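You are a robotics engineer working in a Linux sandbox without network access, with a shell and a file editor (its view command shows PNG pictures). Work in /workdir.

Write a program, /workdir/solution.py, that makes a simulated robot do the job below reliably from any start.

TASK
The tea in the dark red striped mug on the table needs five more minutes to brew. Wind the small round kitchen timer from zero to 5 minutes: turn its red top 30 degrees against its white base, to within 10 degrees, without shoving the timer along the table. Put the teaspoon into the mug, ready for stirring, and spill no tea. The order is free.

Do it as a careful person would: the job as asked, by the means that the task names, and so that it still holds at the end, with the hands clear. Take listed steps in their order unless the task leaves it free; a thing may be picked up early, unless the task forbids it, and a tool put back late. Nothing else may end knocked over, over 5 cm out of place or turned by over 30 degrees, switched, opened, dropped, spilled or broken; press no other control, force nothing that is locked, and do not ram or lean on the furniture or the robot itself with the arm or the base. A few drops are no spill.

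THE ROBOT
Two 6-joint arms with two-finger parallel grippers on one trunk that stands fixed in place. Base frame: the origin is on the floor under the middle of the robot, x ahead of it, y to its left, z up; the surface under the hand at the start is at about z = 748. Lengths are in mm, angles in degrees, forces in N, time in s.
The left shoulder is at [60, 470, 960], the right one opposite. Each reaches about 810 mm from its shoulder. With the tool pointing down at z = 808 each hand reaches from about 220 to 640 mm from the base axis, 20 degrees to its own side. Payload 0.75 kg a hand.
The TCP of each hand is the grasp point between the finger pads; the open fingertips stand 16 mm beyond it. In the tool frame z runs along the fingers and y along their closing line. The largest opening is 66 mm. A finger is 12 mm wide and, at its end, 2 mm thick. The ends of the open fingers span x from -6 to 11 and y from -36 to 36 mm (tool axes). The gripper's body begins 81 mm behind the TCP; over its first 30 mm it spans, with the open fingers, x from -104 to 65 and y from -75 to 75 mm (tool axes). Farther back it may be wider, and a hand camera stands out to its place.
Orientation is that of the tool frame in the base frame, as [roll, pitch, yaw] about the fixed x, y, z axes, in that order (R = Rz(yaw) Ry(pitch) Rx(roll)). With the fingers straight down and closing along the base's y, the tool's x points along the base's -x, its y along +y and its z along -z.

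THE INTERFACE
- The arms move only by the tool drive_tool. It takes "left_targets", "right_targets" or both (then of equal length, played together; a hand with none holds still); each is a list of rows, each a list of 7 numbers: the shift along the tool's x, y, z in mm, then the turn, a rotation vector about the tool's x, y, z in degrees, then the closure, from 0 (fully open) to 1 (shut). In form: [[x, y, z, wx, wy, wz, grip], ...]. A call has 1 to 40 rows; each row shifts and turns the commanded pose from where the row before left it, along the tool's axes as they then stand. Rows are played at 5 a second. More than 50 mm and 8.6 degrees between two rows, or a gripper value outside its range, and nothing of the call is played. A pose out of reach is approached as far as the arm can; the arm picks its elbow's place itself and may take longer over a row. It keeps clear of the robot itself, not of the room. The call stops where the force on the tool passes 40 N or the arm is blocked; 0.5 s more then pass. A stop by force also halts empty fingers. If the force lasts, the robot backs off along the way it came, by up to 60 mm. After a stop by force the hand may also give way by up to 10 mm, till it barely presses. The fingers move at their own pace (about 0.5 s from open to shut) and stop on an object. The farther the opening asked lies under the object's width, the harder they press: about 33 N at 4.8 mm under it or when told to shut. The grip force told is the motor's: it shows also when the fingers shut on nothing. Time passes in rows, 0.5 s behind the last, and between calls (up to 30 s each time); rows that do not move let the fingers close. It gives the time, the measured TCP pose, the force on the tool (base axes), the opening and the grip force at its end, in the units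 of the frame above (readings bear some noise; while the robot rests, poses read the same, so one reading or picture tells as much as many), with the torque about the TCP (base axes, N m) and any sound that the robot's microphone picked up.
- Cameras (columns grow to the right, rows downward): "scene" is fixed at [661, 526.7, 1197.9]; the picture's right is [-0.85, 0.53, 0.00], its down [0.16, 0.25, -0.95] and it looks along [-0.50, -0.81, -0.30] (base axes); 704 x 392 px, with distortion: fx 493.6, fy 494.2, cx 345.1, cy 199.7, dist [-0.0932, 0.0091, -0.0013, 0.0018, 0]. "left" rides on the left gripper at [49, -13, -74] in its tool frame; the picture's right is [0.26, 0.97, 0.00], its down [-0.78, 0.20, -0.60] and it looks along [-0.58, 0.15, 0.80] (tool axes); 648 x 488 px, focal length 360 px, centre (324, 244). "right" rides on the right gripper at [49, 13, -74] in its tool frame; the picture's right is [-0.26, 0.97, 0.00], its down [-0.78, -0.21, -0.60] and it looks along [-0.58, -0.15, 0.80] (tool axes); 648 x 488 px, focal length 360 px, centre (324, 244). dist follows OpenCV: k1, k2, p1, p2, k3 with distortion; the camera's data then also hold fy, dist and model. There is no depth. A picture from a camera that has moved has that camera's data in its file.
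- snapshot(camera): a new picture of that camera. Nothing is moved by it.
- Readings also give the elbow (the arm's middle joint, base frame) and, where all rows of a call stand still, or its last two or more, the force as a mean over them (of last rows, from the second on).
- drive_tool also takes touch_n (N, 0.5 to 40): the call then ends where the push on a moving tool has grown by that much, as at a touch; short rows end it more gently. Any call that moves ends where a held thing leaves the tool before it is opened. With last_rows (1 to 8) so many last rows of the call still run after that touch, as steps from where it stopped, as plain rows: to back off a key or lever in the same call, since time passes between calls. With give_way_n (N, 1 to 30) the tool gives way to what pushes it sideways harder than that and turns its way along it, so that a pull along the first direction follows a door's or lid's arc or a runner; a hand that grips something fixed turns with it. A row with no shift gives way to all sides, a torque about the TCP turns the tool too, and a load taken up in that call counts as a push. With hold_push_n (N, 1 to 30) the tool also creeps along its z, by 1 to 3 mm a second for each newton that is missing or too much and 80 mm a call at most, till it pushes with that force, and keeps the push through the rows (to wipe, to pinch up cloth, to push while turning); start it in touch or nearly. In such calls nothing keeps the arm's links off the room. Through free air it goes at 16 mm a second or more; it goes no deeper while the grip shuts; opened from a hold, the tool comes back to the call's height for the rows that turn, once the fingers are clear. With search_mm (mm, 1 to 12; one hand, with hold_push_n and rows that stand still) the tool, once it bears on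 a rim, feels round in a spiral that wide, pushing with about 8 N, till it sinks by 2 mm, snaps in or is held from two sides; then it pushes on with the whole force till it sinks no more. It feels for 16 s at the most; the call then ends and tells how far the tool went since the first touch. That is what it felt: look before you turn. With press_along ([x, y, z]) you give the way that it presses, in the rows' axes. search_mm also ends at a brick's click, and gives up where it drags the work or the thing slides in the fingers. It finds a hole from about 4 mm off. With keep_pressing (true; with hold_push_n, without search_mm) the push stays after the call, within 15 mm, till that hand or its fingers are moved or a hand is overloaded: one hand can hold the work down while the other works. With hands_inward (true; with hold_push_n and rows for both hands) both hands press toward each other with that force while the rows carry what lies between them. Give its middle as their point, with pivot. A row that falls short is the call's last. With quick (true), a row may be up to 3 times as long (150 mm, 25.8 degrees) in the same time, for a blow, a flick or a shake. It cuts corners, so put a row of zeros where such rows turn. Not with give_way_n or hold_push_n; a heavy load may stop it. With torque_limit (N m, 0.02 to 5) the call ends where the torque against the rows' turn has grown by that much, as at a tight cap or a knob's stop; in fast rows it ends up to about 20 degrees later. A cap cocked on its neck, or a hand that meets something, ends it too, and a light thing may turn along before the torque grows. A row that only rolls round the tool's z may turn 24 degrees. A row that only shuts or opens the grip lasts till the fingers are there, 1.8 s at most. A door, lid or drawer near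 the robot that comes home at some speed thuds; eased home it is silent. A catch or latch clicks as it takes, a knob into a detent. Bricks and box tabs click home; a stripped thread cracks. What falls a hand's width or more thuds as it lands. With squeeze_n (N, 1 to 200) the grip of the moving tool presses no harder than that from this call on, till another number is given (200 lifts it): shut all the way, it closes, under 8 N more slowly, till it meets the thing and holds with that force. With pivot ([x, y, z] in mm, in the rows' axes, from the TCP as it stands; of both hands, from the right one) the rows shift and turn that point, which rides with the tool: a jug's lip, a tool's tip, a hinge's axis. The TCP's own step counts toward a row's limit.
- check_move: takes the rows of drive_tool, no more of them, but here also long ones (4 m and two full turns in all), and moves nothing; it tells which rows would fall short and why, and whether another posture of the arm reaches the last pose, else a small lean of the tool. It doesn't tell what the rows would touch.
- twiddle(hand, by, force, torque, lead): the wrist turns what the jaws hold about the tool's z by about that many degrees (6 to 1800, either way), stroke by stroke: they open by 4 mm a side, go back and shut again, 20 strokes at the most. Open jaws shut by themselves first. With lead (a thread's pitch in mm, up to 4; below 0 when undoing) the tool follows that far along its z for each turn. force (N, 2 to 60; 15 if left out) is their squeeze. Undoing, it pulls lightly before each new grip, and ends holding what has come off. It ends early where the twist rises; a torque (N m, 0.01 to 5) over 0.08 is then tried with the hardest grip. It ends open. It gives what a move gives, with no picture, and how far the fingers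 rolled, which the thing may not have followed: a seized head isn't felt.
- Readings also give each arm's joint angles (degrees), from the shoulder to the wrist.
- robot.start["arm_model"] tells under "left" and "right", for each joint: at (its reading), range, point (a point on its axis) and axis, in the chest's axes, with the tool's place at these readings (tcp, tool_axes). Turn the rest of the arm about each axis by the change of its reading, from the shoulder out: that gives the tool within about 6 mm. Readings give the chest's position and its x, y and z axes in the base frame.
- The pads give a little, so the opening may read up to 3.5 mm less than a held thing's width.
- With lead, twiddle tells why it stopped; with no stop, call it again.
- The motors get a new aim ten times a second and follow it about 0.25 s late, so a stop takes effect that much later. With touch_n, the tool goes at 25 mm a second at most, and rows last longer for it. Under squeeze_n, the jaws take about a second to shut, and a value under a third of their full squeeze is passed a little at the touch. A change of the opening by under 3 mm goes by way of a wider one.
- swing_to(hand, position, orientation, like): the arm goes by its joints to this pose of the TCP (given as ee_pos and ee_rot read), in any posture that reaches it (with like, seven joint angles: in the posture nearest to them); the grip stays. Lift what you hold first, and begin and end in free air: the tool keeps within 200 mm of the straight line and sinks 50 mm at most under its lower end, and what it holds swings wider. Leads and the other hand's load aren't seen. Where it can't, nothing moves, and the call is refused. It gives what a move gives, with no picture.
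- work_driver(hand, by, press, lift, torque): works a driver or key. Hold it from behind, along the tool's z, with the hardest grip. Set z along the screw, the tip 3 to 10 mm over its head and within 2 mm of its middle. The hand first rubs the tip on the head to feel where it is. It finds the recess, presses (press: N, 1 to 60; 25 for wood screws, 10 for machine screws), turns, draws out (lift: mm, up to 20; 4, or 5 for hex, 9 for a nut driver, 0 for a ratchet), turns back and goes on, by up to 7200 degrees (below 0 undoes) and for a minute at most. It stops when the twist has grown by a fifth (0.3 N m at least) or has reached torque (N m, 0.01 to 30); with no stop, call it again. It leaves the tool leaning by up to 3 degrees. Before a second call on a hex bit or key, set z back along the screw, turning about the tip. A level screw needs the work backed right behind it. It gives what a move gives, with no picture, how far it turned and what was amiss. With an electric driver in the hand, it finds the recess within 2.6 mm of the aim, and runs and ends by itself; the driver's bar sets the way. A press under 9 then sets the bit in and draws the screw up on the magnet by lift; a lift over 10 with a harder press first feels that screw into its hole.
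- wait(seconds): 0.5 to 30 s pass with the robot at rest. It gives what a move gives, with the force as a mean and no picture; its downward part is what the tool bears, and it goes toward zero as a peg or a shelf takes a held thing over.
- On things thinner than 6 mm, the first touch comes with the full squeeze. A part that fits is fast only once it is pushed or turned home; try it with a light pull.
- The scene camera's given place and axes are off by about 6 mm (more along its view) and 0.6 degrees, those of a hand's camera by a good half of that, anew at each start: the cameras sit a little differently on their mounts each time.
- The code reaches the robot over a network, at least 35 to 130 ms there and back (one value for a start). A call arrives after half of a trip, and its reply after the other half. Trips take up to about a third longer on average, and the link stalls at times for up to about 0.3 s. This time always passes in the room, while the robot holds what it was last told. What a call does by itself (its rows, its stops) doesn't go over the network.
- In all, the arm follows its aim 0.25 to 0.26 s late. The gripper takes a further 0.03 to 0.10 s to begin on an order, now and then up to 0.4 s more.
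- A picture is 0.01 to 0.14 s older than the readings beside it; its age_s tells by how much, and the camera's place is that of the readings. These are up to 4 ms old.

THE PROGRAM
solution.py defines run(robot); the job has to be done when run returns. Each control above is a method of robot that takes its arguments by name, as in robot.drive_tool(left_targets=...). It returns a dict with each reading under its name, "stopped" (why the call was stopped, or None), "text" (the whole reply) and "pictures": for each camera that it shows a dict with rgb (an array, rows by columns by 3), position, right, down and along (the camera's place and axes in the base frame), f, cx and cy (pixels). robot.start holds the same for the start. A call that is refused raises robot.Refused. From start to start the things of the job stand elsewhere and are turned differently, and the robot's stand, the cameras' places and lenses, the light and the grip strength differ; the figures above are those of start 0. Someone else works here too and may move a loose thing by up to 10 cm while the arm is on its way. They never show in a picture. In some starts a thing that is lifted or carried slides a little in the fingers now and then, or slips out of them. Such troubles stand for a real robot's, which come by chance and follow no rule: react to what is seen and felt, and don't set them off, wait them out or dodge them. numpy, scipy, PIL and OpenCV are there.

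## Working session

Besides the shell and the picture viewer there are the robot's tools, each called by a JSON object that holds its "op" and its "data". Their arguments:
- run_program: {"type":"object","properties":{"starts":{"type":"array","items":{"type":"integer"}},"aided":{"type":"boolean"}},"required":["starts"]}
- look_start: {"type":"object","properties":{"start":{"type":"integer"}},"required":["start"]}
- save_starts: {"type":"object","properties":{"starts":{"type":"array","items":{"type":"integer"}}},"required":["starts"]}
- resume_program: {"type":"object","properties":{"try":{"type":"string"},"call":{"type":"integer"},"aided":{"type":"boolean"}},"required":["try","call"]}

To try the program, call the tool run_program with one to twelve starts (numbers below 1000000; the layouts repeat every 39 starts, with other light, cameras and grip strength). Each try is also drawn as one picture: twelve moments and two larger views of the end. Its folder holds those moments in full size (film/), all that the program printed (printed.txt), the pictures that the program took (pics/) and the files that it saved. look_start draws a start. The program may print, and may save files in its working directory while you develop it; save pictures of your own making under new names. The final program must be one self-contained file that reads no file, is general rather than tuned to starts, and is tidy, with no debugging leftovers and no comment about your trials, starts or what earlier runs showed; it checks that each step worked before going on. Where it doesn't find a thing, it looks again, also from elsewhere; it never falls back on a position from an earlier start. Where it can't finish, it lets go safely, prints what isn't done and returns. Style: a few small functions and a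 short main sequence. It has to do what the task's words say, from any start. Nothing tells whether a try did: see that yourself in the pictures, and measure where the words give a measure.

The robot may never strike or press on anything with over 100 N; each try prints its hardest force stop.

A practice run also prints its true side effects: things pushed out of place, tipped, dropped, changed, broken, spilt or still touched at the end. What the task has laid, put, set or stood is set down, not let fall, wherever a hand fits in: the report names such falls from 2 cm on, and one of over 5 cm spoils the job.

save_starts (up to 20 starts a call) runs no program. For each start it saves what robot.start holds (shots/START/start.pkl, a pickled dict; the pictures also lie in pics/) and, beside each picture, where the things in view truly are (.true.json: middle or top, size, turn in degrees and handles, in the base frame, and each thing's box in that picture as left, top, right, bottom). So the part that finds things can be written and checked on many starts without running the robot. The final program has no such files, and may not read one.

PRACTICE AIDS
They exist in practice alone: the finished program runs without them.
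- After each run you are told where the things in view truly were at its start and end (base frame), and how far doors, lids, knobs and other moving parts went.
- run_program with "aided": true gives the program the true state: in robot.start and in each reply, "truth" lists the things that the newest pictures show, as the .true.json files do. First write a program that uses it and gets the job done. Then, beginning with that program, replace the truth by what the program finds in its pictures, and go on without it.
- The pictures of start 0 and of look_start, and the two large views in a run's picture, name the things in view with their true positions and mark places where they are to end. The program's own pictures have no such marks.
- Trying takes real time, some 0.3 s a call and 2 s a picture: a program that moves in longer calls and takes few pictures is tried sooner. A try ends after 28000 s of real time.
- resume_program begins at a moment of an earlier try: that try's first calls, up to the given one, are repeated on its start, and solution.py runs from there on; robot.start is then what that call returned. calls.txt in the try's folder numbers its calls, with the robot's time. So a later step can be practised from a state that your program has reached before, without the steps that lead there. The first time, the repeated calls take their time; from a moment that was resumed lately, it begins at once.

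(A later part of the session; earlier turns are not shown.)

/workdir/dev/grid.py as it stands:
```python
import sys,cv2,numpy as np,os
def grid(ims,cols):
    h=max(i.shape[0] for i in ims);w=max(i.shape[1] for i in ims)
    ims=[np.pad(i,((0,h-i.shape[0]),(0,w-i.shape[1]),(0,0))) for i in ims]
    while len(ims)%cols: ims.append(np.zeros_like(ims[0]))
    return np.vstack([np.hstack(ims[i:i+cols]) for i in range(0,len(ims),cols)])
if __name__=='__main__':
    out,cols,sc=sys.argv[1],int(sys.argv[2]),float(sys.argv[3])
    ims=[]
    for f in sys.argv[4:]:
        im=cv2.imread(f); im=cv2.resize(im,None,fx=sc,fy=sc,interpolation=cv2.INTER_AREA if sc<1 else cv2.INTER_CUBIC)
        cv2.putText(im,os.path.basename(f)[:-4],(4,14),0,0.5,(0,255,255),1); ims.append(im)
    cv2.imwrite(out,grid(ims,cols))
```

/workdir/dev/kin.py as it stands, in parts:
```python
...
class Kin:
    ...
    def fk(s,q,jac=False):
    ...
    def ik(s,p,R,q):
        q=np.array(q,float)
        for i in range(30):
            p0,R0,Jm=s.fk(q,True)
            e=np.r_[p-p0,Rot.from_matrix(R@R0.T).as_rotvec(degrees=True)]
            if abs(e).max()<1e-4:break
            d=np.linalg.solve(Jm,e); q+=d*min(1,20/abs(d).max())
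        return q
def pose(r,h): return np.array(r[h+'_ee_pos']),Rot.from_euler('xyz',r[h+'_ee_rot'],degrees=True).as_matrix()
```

View /workdir/dev/g.png

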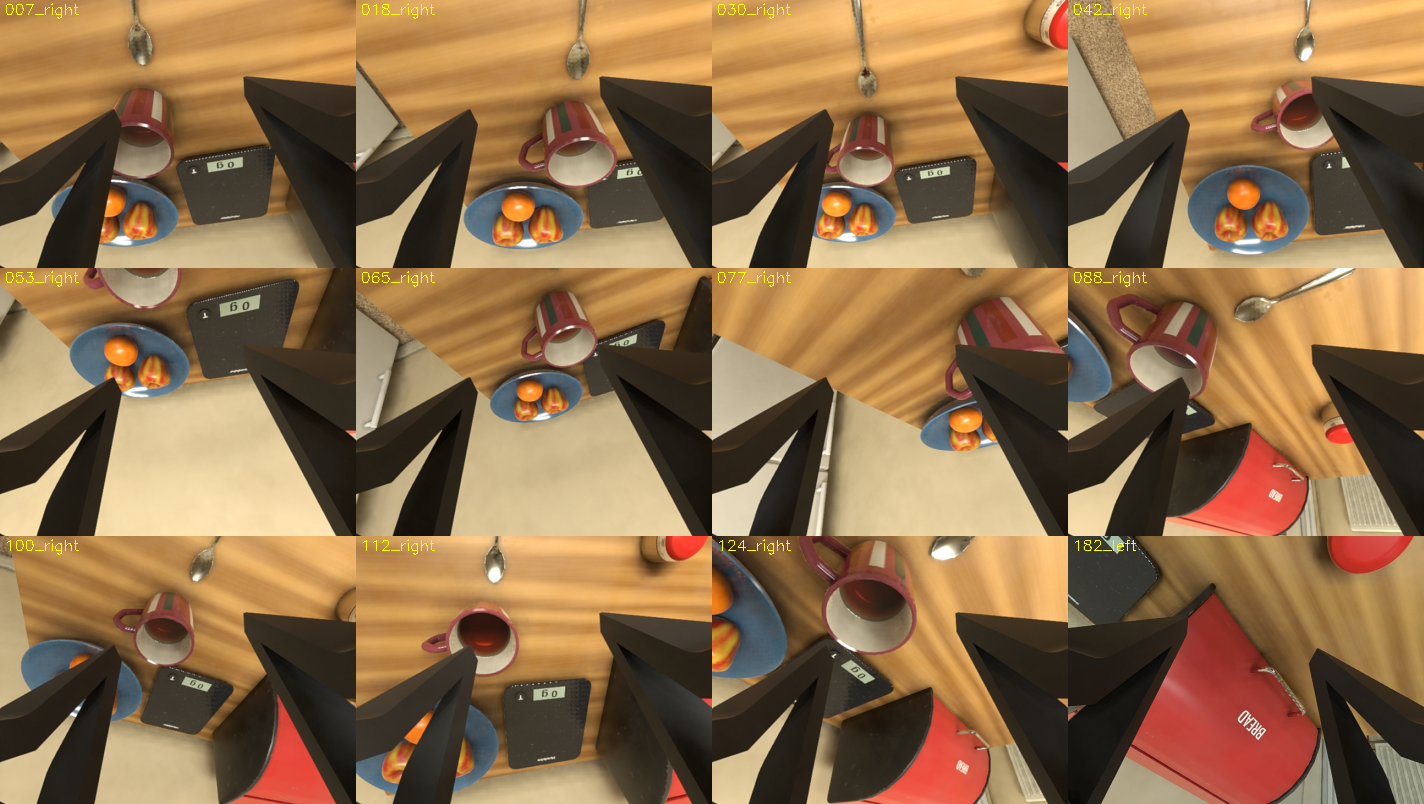

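```bash
cd /workdir/dev; cat > sfm.py <<'E'
import pickle,cv2,sys,itertools
from kin import *
from scipy.optimize import least_squares
np.set_printoptions(precision=2,suppress=True,linewidth=200)
def turn(v): return Rot.from_rotvec(v,degrees=True).as_matrix()
def axes(c): return np.array([c['right'],c['down'],c['along']]).T
def prep(V):
    G=np.array([v['pic']['rgb'].max(2) for v in V]); fm=(np.percentile(G,80,axis=0)<95).astype(np.uint8)
    fm=cv2.dilate(cv2.morphologyEx(fm,cv2.MORPH_OPEN,np.ones((5,5))),np.ones((15,15)))
    sift=cv2.SIFT_create(1500,contrastThreshold=0.012)
    F=[]
    for v in V:
        k,d=sift.detectAndCompute(cv2.cvtColor(v['pic']['rgb'],cv2.COLOR_RGB2GRAY),1-fm); c=v['pic']
        u=np.array([x.pt for x in k]); F.append((np.c_[(u-[c['cx']-.5,c['cy']-.5])/c['f'],np.ones(len(u))],d))
    M=[]
    for i,j in itertools.combinations(range(len(V)),2):
        m=[a for a,b in cv2.BFMatcher().knnMatch(F[i][1],F[j][1],k=2) if a.distance<0.75*b.distance]
        if len(m)<15: continue
        a=F[i][0][[x.queryIdx for x in m]];b=F[j][0][[x.trainIdx for x in m]]
        E,ok=cv2.findEssentialMat(a[:,:2],b[:,:2],np.eye(3),cv2.RANSAC,0.999,1/360)
        ok=ok.ravel()>0
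        if ok.sum()>=15: M+=[(i,j,*x,*y) for x,y in zip(a[ok][:60],b[ok][:60])]
    return np.array(M)
if __name__=='__main__':
  for st in [0,5,16]:
    S,LOG=pickle.load(open(f'../runs/005_start{st}/log.pkl','rb'))
    for h in ['right','left']:
        V=[v for v in LOG if v['side']==h]; k=Kin(S,h); M=prep(V)
        I,Jx,A,B=M[:,0].astype(int),M[:,1].astype(int),M[:,2:5],M[:,5:8]
        c=V[0]['pic'];Rc=V[0]['R'].T@axes(c);pc=V[0]['R'].T@(c['position']-V[0]['p'])
        AN=[(i,t['centre'],((t['box'][0]+t['box'][2])/2,(t['box'][1]+t['box'][3])/2)) for i,v in enumerate(V) for t in v['truth'] if t['name'] in('kitchen scale tare button',) and 'box' in t]
        Q=np.array([k.ik(v['pic']['position']-axes(v['pic'])@Rc.T@pc,Rot.from_matrix(axes(v['pic'])@Rc.T).as_matrix(),v['q']) for v in V])
        FK=[k.fk(q,True) for q in Q]; P0=np.array([f[0] for f in FK]);R0=np.array([f[1] for f in FK]);JJ=np.array([f[2] for f in FK])
        SG=np.sign([v['lead'] for v in V]); GR=JJ[:,2,:]/np.radians([1,500,400,240,240,1]); GR[:,[0,5]]=0
        def res(x):
            dq=x[6:12]+SG*x[12:18]+GR*x[18:24]+np.tanh(GR*15)*x[24:30]
            d=np.einsum('nij,nj->ni',JJ,dq); R=turn(d[:,3:])@R0; P=P0+d[:,:3]+R@(turn(x[:3])@pc+x[3:6]); R=R@turn(x[:3])@Rc
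            a=np.einsum('nij,nj->ni',R[I],A);b=np.einsum('nij,nj->ni',R[Jx],B);t=P[Jx]-P[I]
            na=np.cross(t,a);nb=np.cross(t,b)
            e=360*(na*b).sum(1)/np.sqrt((na**2).sum(1)+(nb**2).sum(1))
            an=[(lambda v:v[:2]/v[2]*359.5+[324,244]-u)(R[i].T@(X-P[i])) for i,X,u in AN]
            return e,np.array(an).ravel()
        print(st,h,len(M),len(AN))
        x=np.zeros(30)
        for name,idx in [('rot',[0,1,2]),('rot+t',range(6)),('+joint',range(12)),('+back',range(18)),('+grav',range(24)),('+gplay',range(30))]:
            idx=list(idx)
            def f(y):
                z=np.zeros(30);z[idx]=y;return np.r_[*res(z),z*np.r_[[.05]*3,[.3]*3,[2]*24]]
            for sc in (5,1): x[idx]=least_squares(f,x[idx],loss='cauchy',f_scale=sc).x
            e,an=res(x);print('  ',name,'med %.2f an %.1f'%(np.median(abs(e)),np.median(abs(an)) if len(an) else -1),*(x[i:i+6] for i in range(0,len(idx),6)))
E
python3 sfm.py
```

```text
0 right 3507 0
   rot med 4.88 an -1.0 [-0.67  0.31  0.34  0.    0.    0.  ]
   rot+t med 4.02 an -1.0 [ -1.43   0.63  -0.61  -0.4  -12.32 -42.66]
   +joint med 0.36 an -1.0 [ 0.04  0.02 -8.86  1.14 -2.75 -0.65] [-6.89  0.34 -0.57  4.08 -1.98  7.12]
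   +back med 0.34 an -1.0 [ 0.05  0.02 -9.03  1.12 -2.8  -0.94] [-6.52  0.4  -0.73  4.09 -1.91  7.27] [-0.01  0.01 -0.   -0.01 -0.02 -0.01]
   +grav med 0.25 an -1.0 [ 0.09 -0.18  9.    3.   -2.4  -2.99] [ -1.37  -0.27  -0.13   4.04  -2.24 -10.66] [-0.    0.01  0.    0.    0.01 -0.  ] [-0.   -0.2  -0.03 -0.19  0.04  0.  ]
   +gplay med 0.27 an -1.0 [ 0.07 -0.14 15.73  3.   -2.19  1.62] [ -0.06  -0.01   0.12   3.88  -2.5  -17.3 ] [-0.01  0.01 -0.    0.    0.   -0.01] [ 0.   -0.1   0.53 -0.81 -0.56  0.  ] [-0.    0.01 -0.12  0.02 -0.07  0.  ]
0 left 3688 0
   rot med 0.98 an -1.0 [-0.46  1.35  0.67  0.    0.    0.  ]
   rot+t med 0.96 an -1.0 [-0.82  1.11  0.34 -0.33 -3.25  4.12]
   +joint med 0.29 an -1.0 [0.03 0.02 0.48 2.57 1.78 1.78] [-0.11  0.3  -0.24  0.36  1.91  0.08]
   +back med 0.27 an -1.0 [0.01 0.02 0.49 2.53 1.85 2.03] [-0.03  0.33 -0.24  0.37  1.86  0.06] [-0.    0.   -0.   -0.01  0.01 -0.01]
   +grav med 0.27 an -1.0 [ 0.06 -0.    0.54  2.53  2.06  2.03] [-5.97  1.04 -0.53  0.45  1.93  0.12] [ 0.   -0.01 -0.   -0.    0.01 -0.01] [ 0.    0.19 -0.03 -0.16 -0.06  0.  ]
   +gplay med 0.26 an -1.0 [ 0.09 -0.02  0.58  2.61  2.08  2.25] [-6.5   0.42 -0.28  0.46  2.01  0.15] [ 0.   -0.   -0.   -0.01  0.01 -0.01] [ 0.    0.14 -0.01  0.08 -0.08  0.  ] [ 0.   -0.59  0.28 -0.07 -0.01  0.  ]
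5 right 3243 0
   rot med 1.36 an -1.0 [-0.41 -0.29 -2.34  0.    0.    0.  ]
   rot+t med 1.03 an -1.0 [-1.01 -0.39 -2.8   2.31 -5.33 -6.81]
   +joint med 0.24 an -1.0 [-0.12 -0.08 -3.04  0.55 -0.9  -0.92] [-0.01 -0.38  0.08 -0.01 -1.71 -0.04]
   +back med 0.23 an -1.0 [-0.1  -0.08 -3.04  0.45 -0.75 -0.86] [-0.03 -0.44  0.14 -0.01 -1.74 -0.02] [ 0.01  0.   -0.    0.   -0.01 -0.01]
   +grav med 0.24 an -1.0 [-0.05 -0.11 -3.04  0.6  -0.37 -2.51] [-0.02 -0.41 -0.02  0.02 -1.72 -0.01] [ 0.01  0.   -0.   -0.   -0.01 -0.  ] [ 0.   -0.   -0.16  0.25  0.37  0.  ]
   +gplay med 0.24 an -1.0 [-0.05 -0.1  -3.07  0.61 -0.36 -2.48] [-0.02 -0.21 -0.02  0.02 -1.72  0.  ] [ 0.01  0.   -0.   -0.   -0.   -0.  ] [-0.    0.   -0.22  0.22  0.11  0.  ] [-0.    0.21  0.02  0.01  0.05  0.  ]
5 left 2323 0
   rot med 1.84 an -1.0 [ 0.86  0.87 -1.65  0.    0.    0.  ]
   rot+t med 1.62 an -1.0 [  0.55   1.74  -2.53  -2.55  -7.26 -12.82]
   +joint med 0.28 an -1.0 [ 0.39 -0.   -1.98  1.1  -2.55  0.64] [ 0.26  0.   -0.57  3.05  1.2  -0.04]
   +back med 0.26 an -1.0 [ 0.37  0.01 -2.04  1.08 -2.7   0.6 ] [ 0.25 -0.11 -0.54  3.07  1.17 -0.05] [-0.   -0.   -0.01 -0.01 -0.   -0.01]
   +grav med 0.24 an -1.0 [ 0.41 -0.01 -1.99  1.37 -2.43 -0.08] [ 3.75  0.02 -0.4   3.03  1.21 -0.01] [-0.   -0.   -0.01 -0.01 -0.   -0.01] [0.   0.11 0.16 0.03 0.05 0.  ]
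   +gplay med 0.24 an -1.0 [ 0.42  0.   -1.99  1.35 -2.39 -0.56] [ 0.23  0.01 -0.28  3.07  1.21 -0.01] [-0.   -0.01 -0.01 -0.01  0.   -0.01] [-0.    0.14  0.09  0.15 -0.07  0.  ] [ 0.   -0.01  0.28 -0.01  0.05  0.  ]
16 right 2358 0
   rot med 5.39 an -1.0 [-1.68  3.58 -0.03  0.    0.    0.  ]
   rot+t med 3.89 an -1.0 [ -1.63   4.6    0.54 -19.84  -4.75 -35.35]
   +joint med 0.26 an -1.0 [-0.03 -0.07 -2.88  0.07  3.06 -1.2 ] [-0.06 -0.29 -0.02  4.79 -1.15 -0.06]
   +back med 0.24 an -1.0 [-0.03 -0.07 -2.94  0.09  3.07 -1.16] [ 0.02 -0.3  -0.02  4.8  -1.16 -0.03] [-0.01  0.03  0.01 -0.    0.01  0.01]
   +grav med 0.22 an -1.0 [-0.03  0.04 -2.92 -0.48  3.16  1.24] [-0.03  0.52 -0.47  4.79 -1.19 -0.02] [-0.01  0.02  0.01 -0.01  0.   -0.  ] [-0.    0.27 -0.23 -0.4  -0.34  0.  ]
   +gplay med 0.21 an -1.0 [-0.03  0.05 -2.93 -0.49  3.13  1.22] [-0.03  0.3  -0.27  4.79 -1.2  -0.03] [-0.01  0.02  0.01 -0.01  0.01 -0.  ] [-0.    0.3  -0.27 -0.5  -0.44 -0.  ] [-0.   -0.3   0.27  0.02  0.02  0.  ]
16 left 3377 0
   rot med 1.71 an -1.0 [ 0.01 -0.31 -3.93  0.    0.    0.  ]
   rot+t med 1.40 an -1.0 [  1.2    0.95  -3.14   1.79   4.67 -15.27]
   +joint med 0.60 an -1.0 [  0.23   0.73 -19.36  -0.2   -3.79 -26.41] [-12.12   4.25  -0.79   2.17  -1.77 -15.81]
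   +back med 0.52 an -1.0 [  0.07   0.75  -7.53  -2.08  -4.08 -21.72] [-13.57   6.2   -1.12   2.54  -1.83  -4.04] [ 0.06  0.02 -0.12 -0.01 -0.15 -0.01]
   +grav med 0.38 an -1.0 [ -0.09   0.72  -3.03  -2.94  -4.66 -23.72] [-11.72   8.91  -7.05   2.56  -1.99  -0.1 ] [ 0.05  0.03 -0.09 -0.01 -0.16  0.  ] [ 0.    1.76 -6.45  1.28  4.97  0.  ]
   +gplay med 0.38 an -1.0 [ -0.48  -0.09 100.19   5.5    0.37 -15.14] [  5.08   3.28  -0.15   1.69   0.38 103.89] [ 0.01 -0.01 -0.1   0.01 -0.14  0.02] [-0.    0.79 -2.33 -5.17 -0.74 -0.  ] [-0.   -0.08  1.69  0.31  0.05  0.  ]
```

```bash
cd /workdir/dev; cat > sfm2.py <<'E'
from sfm import *
PRI=np.array([.5,.5,.5,3,3,3,.35,.35,.35,2.5,2.5,2.5])
for st in [0,5,16]:
    S,LOG=pickle.load(open(f'../runs/005_start{st}/log.pkl','rb'))
    T={t['name']:t for t in S['truth']}
    for h in ['right','left']:
        V=[v for v in LOG if v['side']==h]; k=Kin(S,h); M=prep(V)
        M=M[np.linalg.norm(M[:,2:4]-M[:,5:7],axis=1)>0.01]
        I,Jx,A,B=M[:,0].astype(int),M[:,1].astype(int),M[:,2:5],M[:,5:8]
        c=S['pictures'][h];p,R=pose(S,h);Rc=Rot.from_matrix(R.T@axes(c)).as_matrix();pc=R.T@(c['position']-p)
        Q=np.array([k.ik(v['pic']['position']-axes(v['pic'])@Rc.T@pc,Rot.from_matrix(axes(v['pic'])@Rc.T).as_matrix(),v['q']) for v in V])
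        def cams(x):
            F=[k.fk(q+x[:6]) for q in Q];P=np.array([f[0] for f in F]);R=np.array([f[1] for f in F])
            return P+R@(pc+x[9:]),R@turn(x[6:9])@Rc
        def res(x):
            P,R=cams(x)
            a=np.einsum('nij,nj->ni',R[I],A);b=np.einsum('nij,nj->ni',R[Jx],B);t=P[Jx]-P[I]
            na=np.cross(t,a);nb=np.cross(t,b)
            return 360*(na*b).sum(1)/np.sqrt((na**2).sum(1)+(nb**2).sum(1))
        x=np.zeros(12)
        for sc in (8,2,.5):
            def f(x):
                e=res(x)/sc; return np.r_[np.sign(e)*np.sqrt(np.log1p(e*e))*.3,x/PRI]
            x=least_squares(f,x,x_scale=PRI,diff_step=None,max_nfev=30).x
        e=res(x);P,R=cams(x)
        a=np.einsum('nij,nj->ni',R[I],A);b=np.einsum('nij,nj->ni',R[Jx],B);t=P[Jx]-P[I]
        n=np.cross(a,b);s=(np.cross(t,b)*n).sum(1)/(n*n).sum(1);X=P[I]+a*s[:,None]
        ok=(abs(e)<.7)&(np.linalg.norm(n,axis=1)>.15); tb=ok&(abs(X[:,2]-748)<12)
        pl=least_squares(lambda c:c[0]+(X[tb,:2]-[430,0])@c[1:]/57.3-X[tb,2],[748,0,0],loss='cauchy').x
        print(st,h,x,'med %.2f'%np.median(abs(e)),ok.sum(),tb.sum(),pl)
        D=[]
        for v,p,r in zip(V,P,R):
            im=v['pic']['rgb'].astype(float); m=((im[...,0]>2.2*im[...,1])&(im[...,0]>90)).astype(np.uint8)
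            for cn in cv2.findContours(m,cv2.RETR_EXTERNAL,cv2.CHAIN_APPROX_NONE)[0]:
                u=cn[:,0]
                if len(u)<60 or u.min()<2 or u[:,0].max()>645: continue
                d=np.c_[(u-[323.5,243.5])/359.5,np.ones(len(u))]@r.T; W=(p+d*((800-p[2])/d[:,2])[:,None])[:,:2]
                cc=np.linalg.lstsq(np.c_[2*W,np.ones(len(W))],(W**2).sum(1))[0][:2];rr=np.linalg.norm(W-cc,axis=1)
                if abs(rr.mean()-31)<3 and rr.std()<1: D.append([*(cc-T['dial']['centre'][:2]),rr.mean()])
        if D: print('    dial',len(D),np.mean(D,0),np.std(D,0))
E
python3 sfm2.py; for i in 9 13; do python3 -c "
import json
print([(t['name'],t['centre']) for t in json.load(open('/workdir/shots/$i/pics/000_scene.true.json'))['things']])"; done; python3 - <<'E'
import json
print([[t['centre'][:2] for t in json.load(open(f'/workdir/shots/{i}/pics/000_scene.true.json'))['things'] if t['name'] in('lid','orange juice bottle')][0] for i in range(20)])
E
```

```text
0 right [-0.   -0.05 -0.28  4.13 -1.96 -1.79  0.07 -0.12  0.03  2.53 -2.49 -2.61] med 0.28 1421 249 [746.46   1.01  -0.68]
0 left [-0.    0.25 -0.22  0.35  1.88 -0.4  -0.01  0.02 -0.03  2.49  1.46  1.82] med 0.29 1443 147 [746.67   1.41  -0.65]
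5 right [ 0.   -0.35  0.06  0.01 -1.73 -3.04 -0.08 -0.1  -0.03  0.71 -0.77 -0.53] med 0.23 1313 57 [753.17   0.3    0.56]
5 left [ 0.    0.03 -0.54  3.11  1.14  1.98  0.34  0.02  0.01  1.01 -2.37  0.73] med 0.28 995 108 [748.87   0.64   0.16]
    dial 13 [-8.03 -6.71 30.25] [0.16 0.22 0.25]
16 right [-0.   -0.28  0.01  4.82 -1.11 -2.92 -0.04 -0.12 -0.08  0.23  2.7  -0.73] med 0.25 1169 285 [747.84   0.27  -0.28]
    dial 3 [-7.72 14.65 31.02] [0.05 0.14 0.17]
16 left [-0.   -0.15  0.47  1.77 -1.35  2.87  0.11 -0.32 -0.05  3.28 -0.01 -6.07] med 0.22 1636 118 [747.03   0.89  -0.16]
    dial 12 [-3.71 -5.62 30.14] [0.19 0.31 0.22]
[('dial', [285.0, -36.0, 796.0]), ('teaspoon', [263.0, -186.0, 752.0]), ('red mug', [507.0, -347.0, 796.0]), ('lid', [300.0, 323.0, 941.0]), ('orange juice bottle', [300.0, 323.0, 847.0]), ('bread bin lid', [635.0, 200.0, 864.0])]
[('dial', [497.0, -41.0, 796.0]), ('teaspoon', [326.0, -171.0, 752.0]), ('red mug', [433.0, -323.0, 796.0]), ('lid', [300.0, 246.0, 941.0]), ('orange juice bottle', [300.0, 246.0, 847.0])]
[[350.0, 263.0], [300.0, 261.0], [300.0, 284.0], [350.0, 303.0], [318.0, 480.0], [300.0, 376.0], [350.0, 392.0], [335.0, 380.0], [300.0, 194.0], [300.0, 323.0], [287.0, 430.0], [289.0, 330.0], [350.0, 323.0], [300.0, 246.0], [350.0, 329.0], [341.0, 430.0], [300.0, 340.0], [304.0, 430.0], [328.0, 480.0], [350.0, 326.0]]
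```

```bash
cd /workdir; cat > dev/arm1.py <<'E'
import itertools, pickle, time
import cv2
import numpy as np
from scipy.optimize import least_squares
from scipy.spatial.transform import Rotation
np.set_printoptions(precision=2,suppress=True,linewidth=200)
JOINTS=[0,1,3,4,5,6]
LEAD_UP=np.array([0.11,0.4,0.15,0.1,0.35,0.15])
LEAD_DOWN=np.array([-0.11,-1.4,-0.6,-0.1,0.0,-0.2])
LOG=[]
def say(*a):
    with open('log.txt','a') as f: print(*a,file=f)
def turn(v): return Rotation.from_rotvec(v,degrees=True).as_matrix()
def rotvec(R): return Rotation.from_matrix(R).as_rotvec(degrees=True)
def attitude(heading,tilt): return turn([0,0,heading])@turn([0,180-tilt,0])
def axes(c): return Rotation.from_matrix(np.array([c['right'],c['down'],c['along']]).T).as_matrix()
class Arm:
    def __init__(s,robot,side):
        s.robot,s.side=robot,side; s.sign=1 if side=='left' else -1
        m=robot.start['arm_model'][side]; c=np.array(robot.start['chest position'])
        s.at=np.array(m['at'])[JOINTS]; s.axis=np.array(m['axis'])[JOINTS]; s.pt=np.array(m['point'])[JOINTS]+c
        s.tcp=np.array(m['tcp'])+c; s.R0=Rotation.from_matrix(np.array(m['tool_axes']).T).as_matrix(); s.rng=np.array(m['range'])[JOINTS]
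        s.grip=0.; s.err=np.zeros(12)
        s.read(robot.start); s.aim=s.q
        c=robot.start['pictures'][side]; p,R=s.pose()
        s.mount=R.T@(c['position']-p),R.T@axes(c)
    def read(s,r):
        s.last=r
        s.q=s.ik(np.array(r[s.side+'_ee_pos']),Rotation.from_euler('xyz',r[s.side+'_ee_rot'],degrees=True).as_matrix(),np.array(r[s.side+'_joint angles'])[JOINTS]); s.width=r[s.side+'_width']; s.force=np.array(r[s.side+'_wrist_force'])
    def sync(s):
        q=s.q
        s.read(s.robot.swing_to(hand=s.side,position=s.last[s.side+'_ee_pos'],orientation=s.last[s.side+'_ee_rot'],like=s.last[s.side+'_joint angles'])); s.aim=q
    def pose(s): return s.fk(s.q+s.err[:6])[:2]
    def camera(s,q,err):
        p,R,_=s.fk(q+err[:6]); return p+R@(s.mount[0]+err[9:]),R@turn(err[6:9])@s.mount[1]
    def fk(s,q):
        R=np.eye(3);t=np.zeros(3);A=[];P=[]
        for a,p,r in zip(s.axis,s.pt,turn(s.axis*(q-s.at)[:,None])):
            A.append(R@a);P.append(R@p+t)
            t=t+R@(p-r@p);R=R@r
        p=R@s.tcp+t;A=np.array(A)
        return p,R@s.R0,np.vstack([np.radians(np.cross(A,p-np.array(P)).T),A.T])
    def ik(s,p,R,q):
        for i in range(40):
            p0,R0,Jm=s.fk(q)
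            e=np.r_[p-p0,rotvec(R@R0.T)]
            if abs(e).max()<1e-2:return q
            d=np.linalg.solve(Jm,e); q=q+d*min(1,20/abs(d).max())
        return None
    def solve(s,p,R):
        d=p-s.pt[0]
        q=s.ik(p,R,np.array([-s.sign*np.degrees(np.arctan2(d[1],d[0])),10,90,0,80,0.]))
        if q is None: return None
        if q[4]<0: q=q*[1,1,1,1,-1,1]+[0,0,0,180,0,180]
        q=(q-s.err[:6]+180)%360-180
        if (q>s.rng[:,0]+[3,3,18,3,120,3]).all() and (q<s.rng[:,1]-3).all(): return q
    def drive(s,rows,**kw):
        r=s.robot.drive_tool(**{s.side+'_targets':[[float(x) for x in row] for row in rows]},**kw)
        s.read(r)
        x=[k for k in r if k not in s.robot.start and 'allow' not in k and 'mean' not in k]
        if r['stopped'] or x: say('   !!',r['stopped'],{k:r[k] for k in x})
        return r
    def play(s,path,keep=False,hold=1,**kw):
        rows=[];q=s.q;lead=s.aim-q;a=s.fk(s.aim); mid=(LEAD_UP+LEAD_DOWN)/2
        for q2 in path:
            d=q2-q; edge=np.where(d>0,LEAD_UP,LEAD_DOWN)
            lead=np.where((abs(d)<0.06/len(path))|(keep&(d*(lead-mid)>0)),lead,edge); q=q2
            s.aim=q+lead; b=s.fk(s.aim)
            rows.append([*(a[1].T@(b[0]-a[0])),*rotvec(a[1].T@b[1]),s.grip]); a=b
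        rows+=[[0]*6+[s.grip]]*hold
        for i in range(0,len(rows),40): r=s.drive(rows[i:i+40],**kw)
        return r
    def swing(s,q,**kw):
        F=[s.fk(x) for x in np.linspace(s.q,q,11)]
        n=max(max(np.linalg.norm(b[0]-a[0])/30,np.linalg.norm(rotvec(a[1].T@b[1]))/6.5) for a,b in zip(F,F[1:]))
        return s.play(np.linspace(s.q,q,int(10*n)+2)[1:],**kw)
    def line(s,p,R,step=20,ang=5,**kw):
        p0,R0=s.pose(); rv=rotvec(R@R0.T)
        n=int(max(np.linalg.norm(p-p0)/step,np.linalg.norm(rv)/ang))+1
        q=s.q+s.err[:6];path=[]
        for f in np.arange(1,n+1)/n:
            q=s.ik(p0+f*(p-p0),turn(f*rv)@R0,q); path.append(q-s.err[:6])
        return s.play(path,keep=True,**kw)
    def go(s,p,R,**kw):
        q=s.solve(np.array(p,float),R)
        if q is None: say('no ik',p); return False
        s.swing(q,**kw); return True
    def jaws(s,w,**kw):
        s.grip=float(np.clip(1-w/66,0,1)); return s.drive([[0]*6+[s.grip]],**kw)
    def snap(s,tag=''):
        r=s.robot.snapshot(camera=s.side); c=r['pictures'][s.side]
        R=axes(c)@s.mount[1].T
        v=dict(tag=tag,side=s.side,q=s.ik(c['position']-R@s.mount[0],R,s.q),width=s.width,pic=c,truth=r.get('truth'))
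        LOG.append(v); return v
def truth(r): return {t['name']:t for t in r['truth']}
def matches(V):
    sift=cv2.SIFT_create(1500,contrastThreshold=0.012);F=[]
    for v in V:
        c=v['pic'];k,d=sift.detectAndCompute(cv2.cvtColor(c['rgb'],cv2.COLOR_RGB2GRAY),None)
        u=np.array([x.pt for x in k]); F.append((np.c_[(u-[c['cx']-.5,c['cy']-.5])/c['f'],np.ones(len(u))],np.sqrt(d/d.sum(1)[:,None])))
    M=[]
    for i,j in itertools.combinations(range(len(V)),2):
        m=[a for a,b in cv2.BFMatcher().knnMatch(F[i][1],F[j][1],k=2) if a.distance<0.75*b.distance]
        M+=[(i,j,*F[i][0][x.queryIdx],*F[j][0][x.trainIdx]) for x in m]
    M=np.array(M); return M[np.linalg.norm(M[:,2:4]-M[:,5:7],axis=1)>0.01]
PRI=np.array([.01,.5,.5,3,3,3,.3,.3,.3,2.5,2.5,2.5])
def calibrate(arm,V,M=None):
    if M is None: M=matches(V)
    I,Jx,A,B=M[:,0].astype(int),M[:,1].astype(int),M[:,2:5],M[:,5:8]
    def res(x):
        P,R=map(np.array,zip(*[arm.camera(v['q'],x) for v in V]))
        a=np.einsum('nij,nj->ni',R[I],A);b=np.einsum('nij,nj->ni',R[Jx],B);t=P[Jx]-P[I]
        na=np.cross(t,a);nb=np.cross(t,b)
        return 360*(na*b).sum(1)/np.sqrt((na**2).sum(1)+(nb**2).sum(1))
    x=np.zeros(12)
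    for sc in (20,10,5,2,1,.7,.5,.5):
        w=1/sc/(1+(res(x)/(2*sc))**2)
        x=least_squares(lambda x:np.r_[w*res(x),x/PRI],x,x_scale=PRI,max_nfev=3).x
    e=abs(res(x)); arm.err=x
    return x,len(M),(e<1).sum()
SURVEY=[(300,300,1060,0,-15),(300,120,1030,-10,-20),(400,120,1010,40,0),(430,220,1010,70,-10),(380,220,1010,0,20),(330,420,1010,-45,5),(450,300,1020,-90,-10),(460,300,1010,-20,-15)]
def survey(a):
    V=[]
    for x,y,z,h,t in SURVEY:
        if a.go([x,a.sign*y,z],attitude(a.sign*h,t)): V.append(a.snap('survey'))
    t=time.process_time(); say(a.side,*calibrate(a,V),time.process_time()-t)
    return V
def park(a): a.go([300,a.sign*470,1080],attitude(0,0))
E
cat dev/arm1.py > solution.py; cat >> solution.py <<'E'
def run(robot):
  try:
    T=truth(robot.start)
    L,R=Arm(robot,'left'),Arm(robot,'right')
    L.sync();R.sync()
    park(L); survey(R)
    sp=np.array(T['teaspoon']['centre']); yw=T['teaspoon']['yaw']; mg=np.array(T['red mug']['centre']); d=np.array(T['dial']['centre'])
    def view(a,c,h,t,dist,tag):
        A=attitude(h,t); cam=c-A@turn([0,8,0])@a.mount[1][:,2]*dist; p=cam-A@a.mount[0]
        say(tag,p)
        if a.go(p,A): a.snap(tag)
    for h,t,ds in [(0,-20,200),(-60,-15,200),(60,-15,200),(30,10,230),(-64,0,200),(-64,25,180),(-64,35,150),(-64,0,230)]: view(R,sp,h,t,ds,'spoon')
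    for h,t,ds in [(-60,-20,220),(0,-20,190),(0,10,220),(60,10,220),(0,35,240)]: view(R,mg+[0,0,20],h,t,ds,'mug')
    park(R); survey(L)
    for h,t,ds in [(-60,-20,300),(-60,-20,150),(-60,0,150),(-60,20,150),(-60,35,160),(-90,35,160),(-60,10,250)]: view(L,d,h,t,ds,'timer')
    R.go([380,-250,1000],attitude(90,60))
    for h in [0,-90]:
        L.go([380,20,930],attitude(h,0)); R.snap('hand'); L.snap('self')
  finally:
    pickle.dump((robot.start,LOG,{'left':L.err,'right':R.err}),open('log.pkl','wb'))
E
```

```text
(no output)
```

{"op": "run_program", "data": {"starts": [0], "aided": true}}

```text
start 0: the program ran to its end; ended at 113 s after 79 calls; force stops 0; side effects: none; picture: runs/007_start0/film.png
truly, at the start (base frame, mm): dial middle [319.0, 13.0, 796.0], turned to 0.0 degrees (shut 0.0, open 355.0); teaspoon middle [487.0, -168.0, 752.0], turned -154.0 degrees; red mug middle [428.0, -288.0, 796.0], turned -15.0 degrees; lid middle [350.0, 263.0, 941.0], turned -90.0 degrees; kitchen timer middle [319.0, 13.0, 765.0], turned 115.0 degrees; orange juice bottle middle [350.0, 263.0, 847.0], turned -90.0 degrees
truly, at the end (base frame, mm): dial middle [319.0, 13.0, 796.0], turned to 0.0 degrees (shut 0.0, open 355.0); teaspoon middle [562.0, -108.0, 752.0], turned -161.0 degrees; red mug middle [428.0, -288.0, 796.0], turned -15.0 degrees; kitchen timer middle [319.0, 13.0, 765.0], turned 115.0 degrees; lid middle [350.0, 263.0, 941.0], turned -90.0 degrees; orange juice bottle middle [350.0, 263.0, 847.0], turned -90.0 degrees; bread bin lid middle [685.0, 200.0, 864.0], turned to -0.0 degrees (shut 0.0, open 78.0); satsuma middle [722.0, -340.0, 783.0], turned -8.0 degrees
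truly, parts that move: dial turns from 0 (shut) to 355 (open) degrees: 0 at the start, 0 to 0 on the way, 0 at the end; kitchen scale tare button slides from 0 (shut) to 2 (open) mm: -0 at the start, -0 to -0 on the way, -0 at the end; bread bin lid turns from 0 (shut) to 78 (open) degrees: -0 at the start, -0 to -0 on the way, -0 at the end
```

```bash
cd /workdir; cat runs/007_start0/log.txt;  P=runs/007_start0/pics; python3 dev/grid.py dev/g.png 6 0.42 $(ls $P/*.png | grep -v 000_)
```

```text
right [ 0.    0.04  0.1   4.31 -2.31 -1.85  0.03 -0.16  0.02  2.38 -2.94 -1.23] 918 567 1.4733021
spoon [ 480.07 -151.07  862.14]
spoon [ 493.41 -145.24  861.12]
spoon [ 464.09 -173.83  861.12]
spoon [ 407.64 -188.98  867.36]
spoon [ 482.85 -120.87  853.13]
spoon [ 470.08 -101.65  813.01]
spoon [ 473.32 -118.74  786.87]
spoon [ 480.91 -106.45  879.37]
mug [ 440.51 -269.7   945.72]
mug [ 422.4  -272.6   916.35]
mug [ 354.83 -268.02  923.55]
mug [ 374.11 -341.38  923.55]
mug [ 298.66 -264.96  891.6 ]
left [ 0.    0.27 -0.28  0.46  2.05 -0.42  0.16 -0.17 -0.04  3.87  2.39  2.89] 1487 1143 1.7317252669999998
timer [ 281.11   13.23 1003.71]
no ik [ 281.11   13.23 1003.71]
timer [311.04   7.42 856.85]
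timer [300.61  25.48 853.47]
timer [291.38  41.46 843.16]
timer [280.21  57.74 836.12]
no ik [280.21  57.74 836.12]
timer [307.78  71.14 836.12]
timer [252.23  78.59 927.25]
```

View /workdir/dev/g.png

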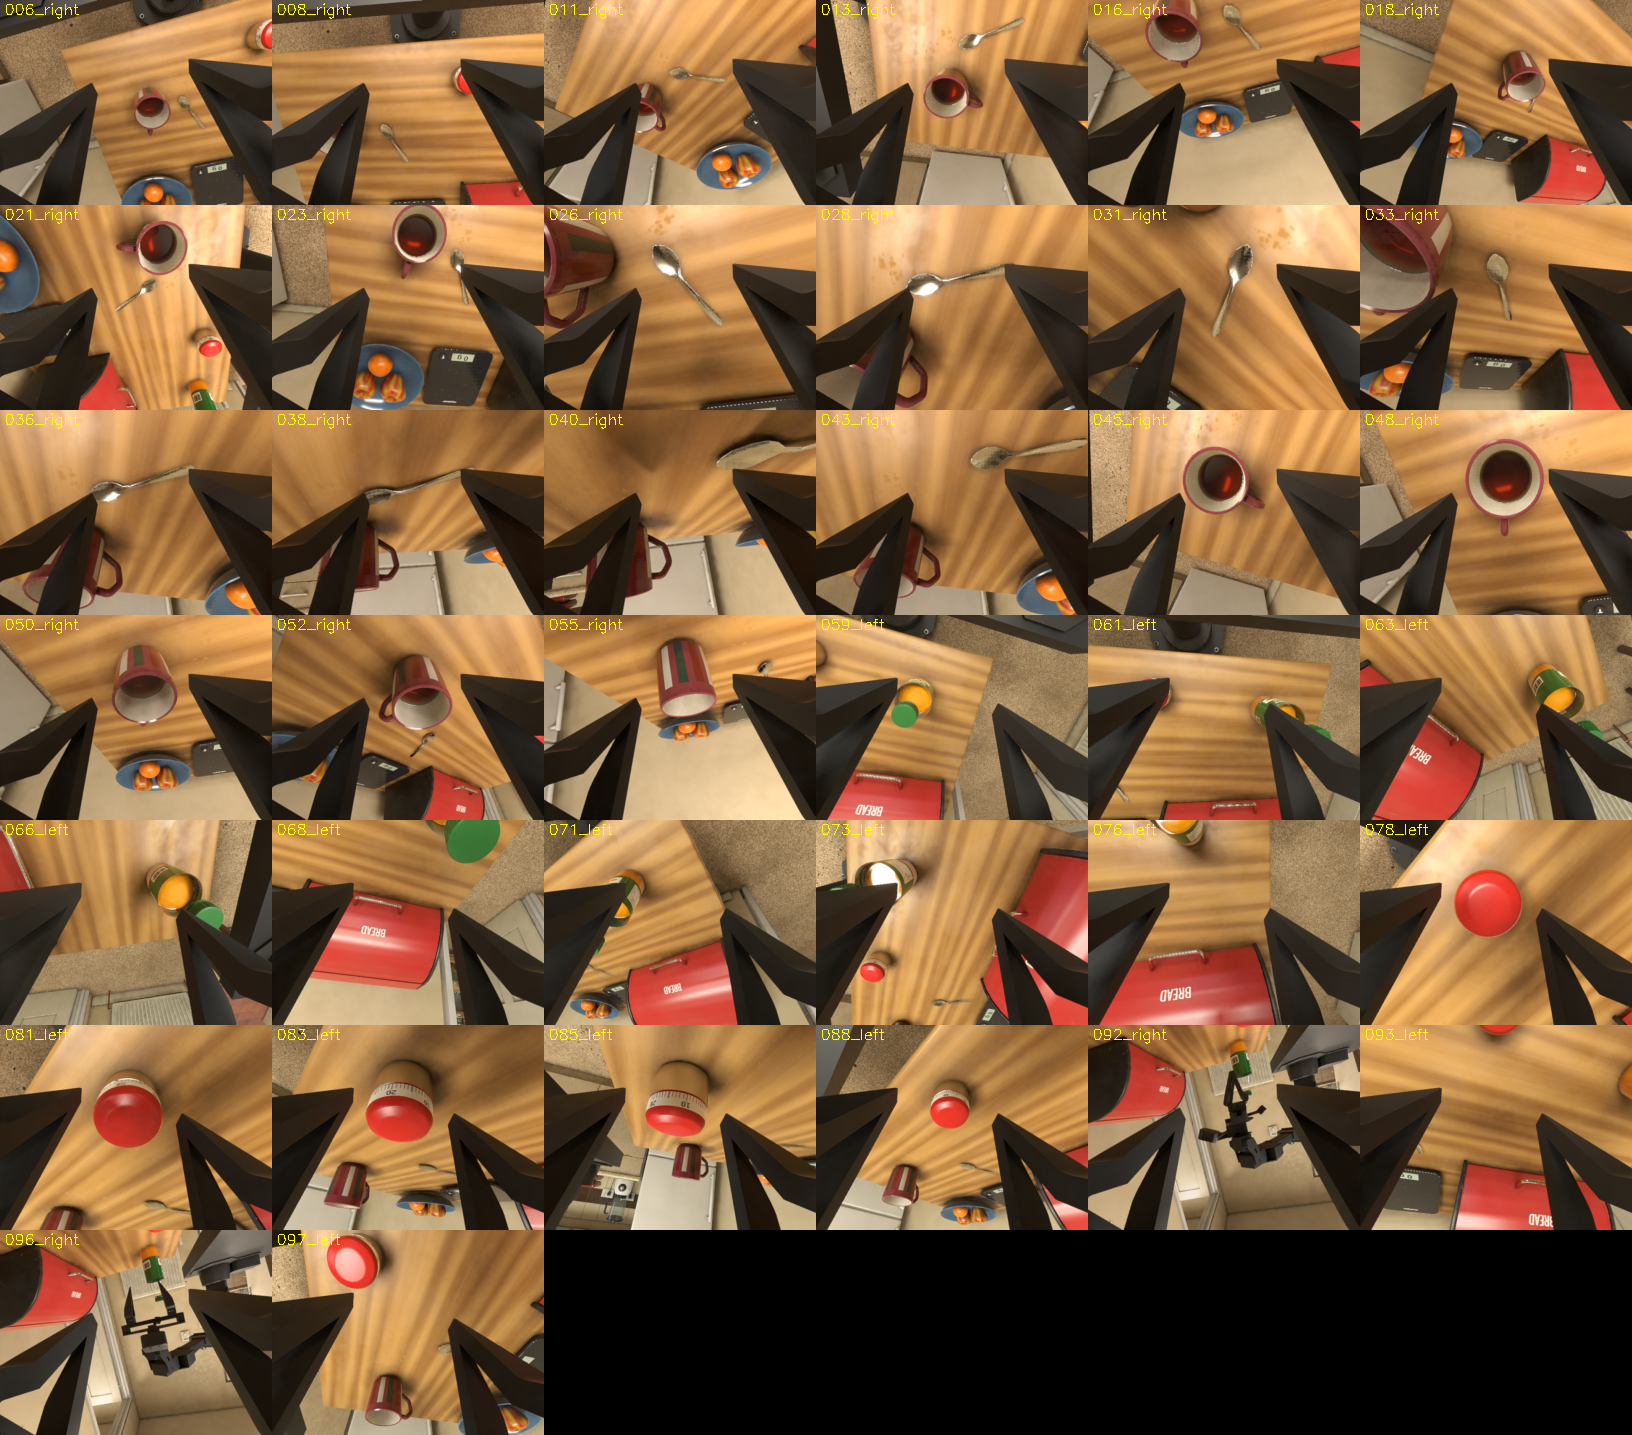

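```bash
cd /workdir/dev; python3 - <<'E'
import cv2,numpy as np
from grid import grid
P='../runs/007_start0/pics/'
def c(n,x,y,w,h,s,g=1): return (255*(cv2.resize(cv2.imread(P+n+'.png')[y:y+h,x:x+w],None,fx=s,fy=s,interpolation=cv2.INTER_CUBIC)[::-1,::-1]/255)**g).astype(np.uint8)
cv2.imwrite('g.png',grid([c('085_left',210,70,210,210,2.4),c('083_left',200,75,210,210,2.4),c('081_left',200,90,210,210,2.4),c('092_right',240,100,252,252,2,.6),c('096_right',260,120,252,252,2,.6),c('038_right',210,80,280,280,1.8)],3))
E
```

```text
(no output)
```

View /workdir/dev/g.png

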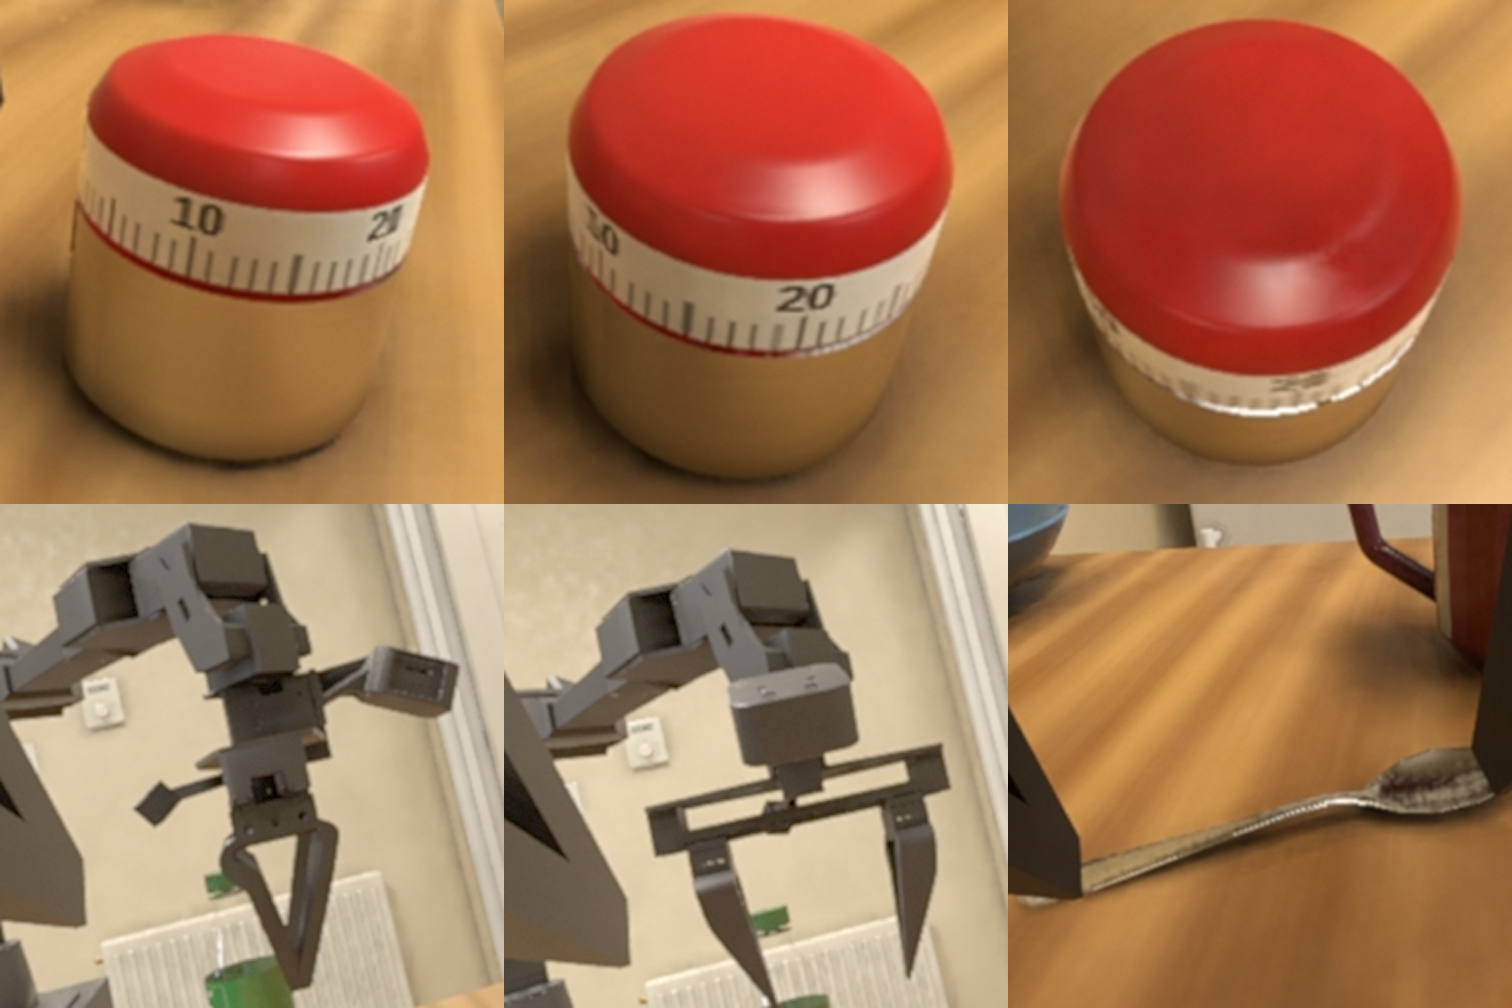

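```bash
cd /workdir/dev; cat > off.py <<'E'
from arm1 import *
from grid import grid
class Fake: pass
def load(run):
    S,LOG,E=pickle.load(open(f'/workdir/runs/{run}/log.pkl','rb'))
    r=Fake();r.start=S;A={h:Arm(r,h) for h in E}
    for h in E:A[h].err=E[h]
    for v in LOG: v['P'],v['R']=A[v['side']].camera(v['q'],E[v['side']]); v['rgb']=v['pic']['rgb']
    return S,LOG,A
def rays(v,u): return np.c_[(u-[323.5,243.5])/359.5,np.ones(len(u))]@v['R'].T
def proj(v,X):
    c=(X-v['P'])@v['R']; return c[...,:2]/c[...,2:]*359.5+[323.5,243.5]
def sample(v,X):
    u=proj(v,X).astype(np.float32); return cv2.remap(v['rgb'],u[...,0],u[...,1],cv2.INTER_CUBIC)
E
python3 - <<'E'
from off import *
S,LOG,A=load('007_start0')
V=[v for v in LOG if v['tag']=='timer']+[v for v in LOG if v['tag']=='self'][1:]
Dd=[]
for v in V:
    im=v['rgb'].astype(float); m=((im[...,0]>2.0*im[...,1])&(im[...,0]>70)).astype(np.uint8)
    u0=proj(v,np.array([319,13,805.]))
    cn=max(cv2.findContours(m,cv2.RETR_EXTERNAL,cv2.CHAIN_APPROX_NONE)[0],key=lambda c:cv2.pointPolygonTest(c,tuple(u0),True))
    Dd.append((v['P'],rays(v,cn[:,0].astype(float))))
def res(x,each=False):
    prof=[(x[3],0),(x[4],x[5]),(x[6],x[7]),(x[8],x[9])]
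    o=[np.min([np.linalg.norm((P+d*((x[2]+z-P[2])/d[:,2])[:,None])[:,:2]-x[:2],axis=1)-r for r,z in prof],0) for P,d in Dd]
    return o if each else np.concatenate(o)
x=least_squares(res,[319,13,797,31,30,6,25,11,16,13],loss='cauchy',f_scale=.3).x
print(x,[round(np.median(abs(e)),2) for e in res(x,True)],[round(np.median(e),2) for e in res(x,True)])
a,z=np.meshgrid(np.radians(np.arange(0,360,.3)),np.arange(815,740,-.33))
ims=[]
for v in V[1:5]:
    X=np.stack([x[0]+31*np.cos(a),x[1]+31*np.sin(a),z],-1); im=sample(v,X)[:,:,::-1].copy()[:,100:800].copy()
    for zz in range(750,815,10): cv2.putText(im,f'-{zz}',(0,int((815-zz)/.33)+4),0,.4,(255,255,255))
    for aa in range(60,240,30): cv2.putText(im,f'|{aa}',(int(aa/.3)-100-1,220),0,.4,(255,255,255))
    ims.append(im)
t=np.radians(-154);e=np.array([np.cos(t),np.sin(t),0]);n=np.array([-e[1],e[0],0])
s,w=np.meshgrid(np.arange(-87.5,87.5,.25),np.arange(-28,28,.25))
for v in [v for v in LOG if v['tag']=='spoon'][:6]:
    ims.append(sample(v,np.array([480,-157,751])+s[...,None]*e+w[...,None]*n)[:,:,::-1].copy())
cv2.imwrite('g.png',grid(ims,2))
E
```

```text
[311.1   11.95 797.61  30.59  28.06   6.29  23.92   8.63  19.4   10.45] [np.float64(0.18), np.float64(0.17), np.float64(0.16), np.float64(0.25), np.float64(0.29), np.float64(0.24)] [np.float64(0.04), np.float64(0.05), np.float64(0.03), np.float64(-0.01), np.float64(-0.28), np.float64(0.01)]
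```

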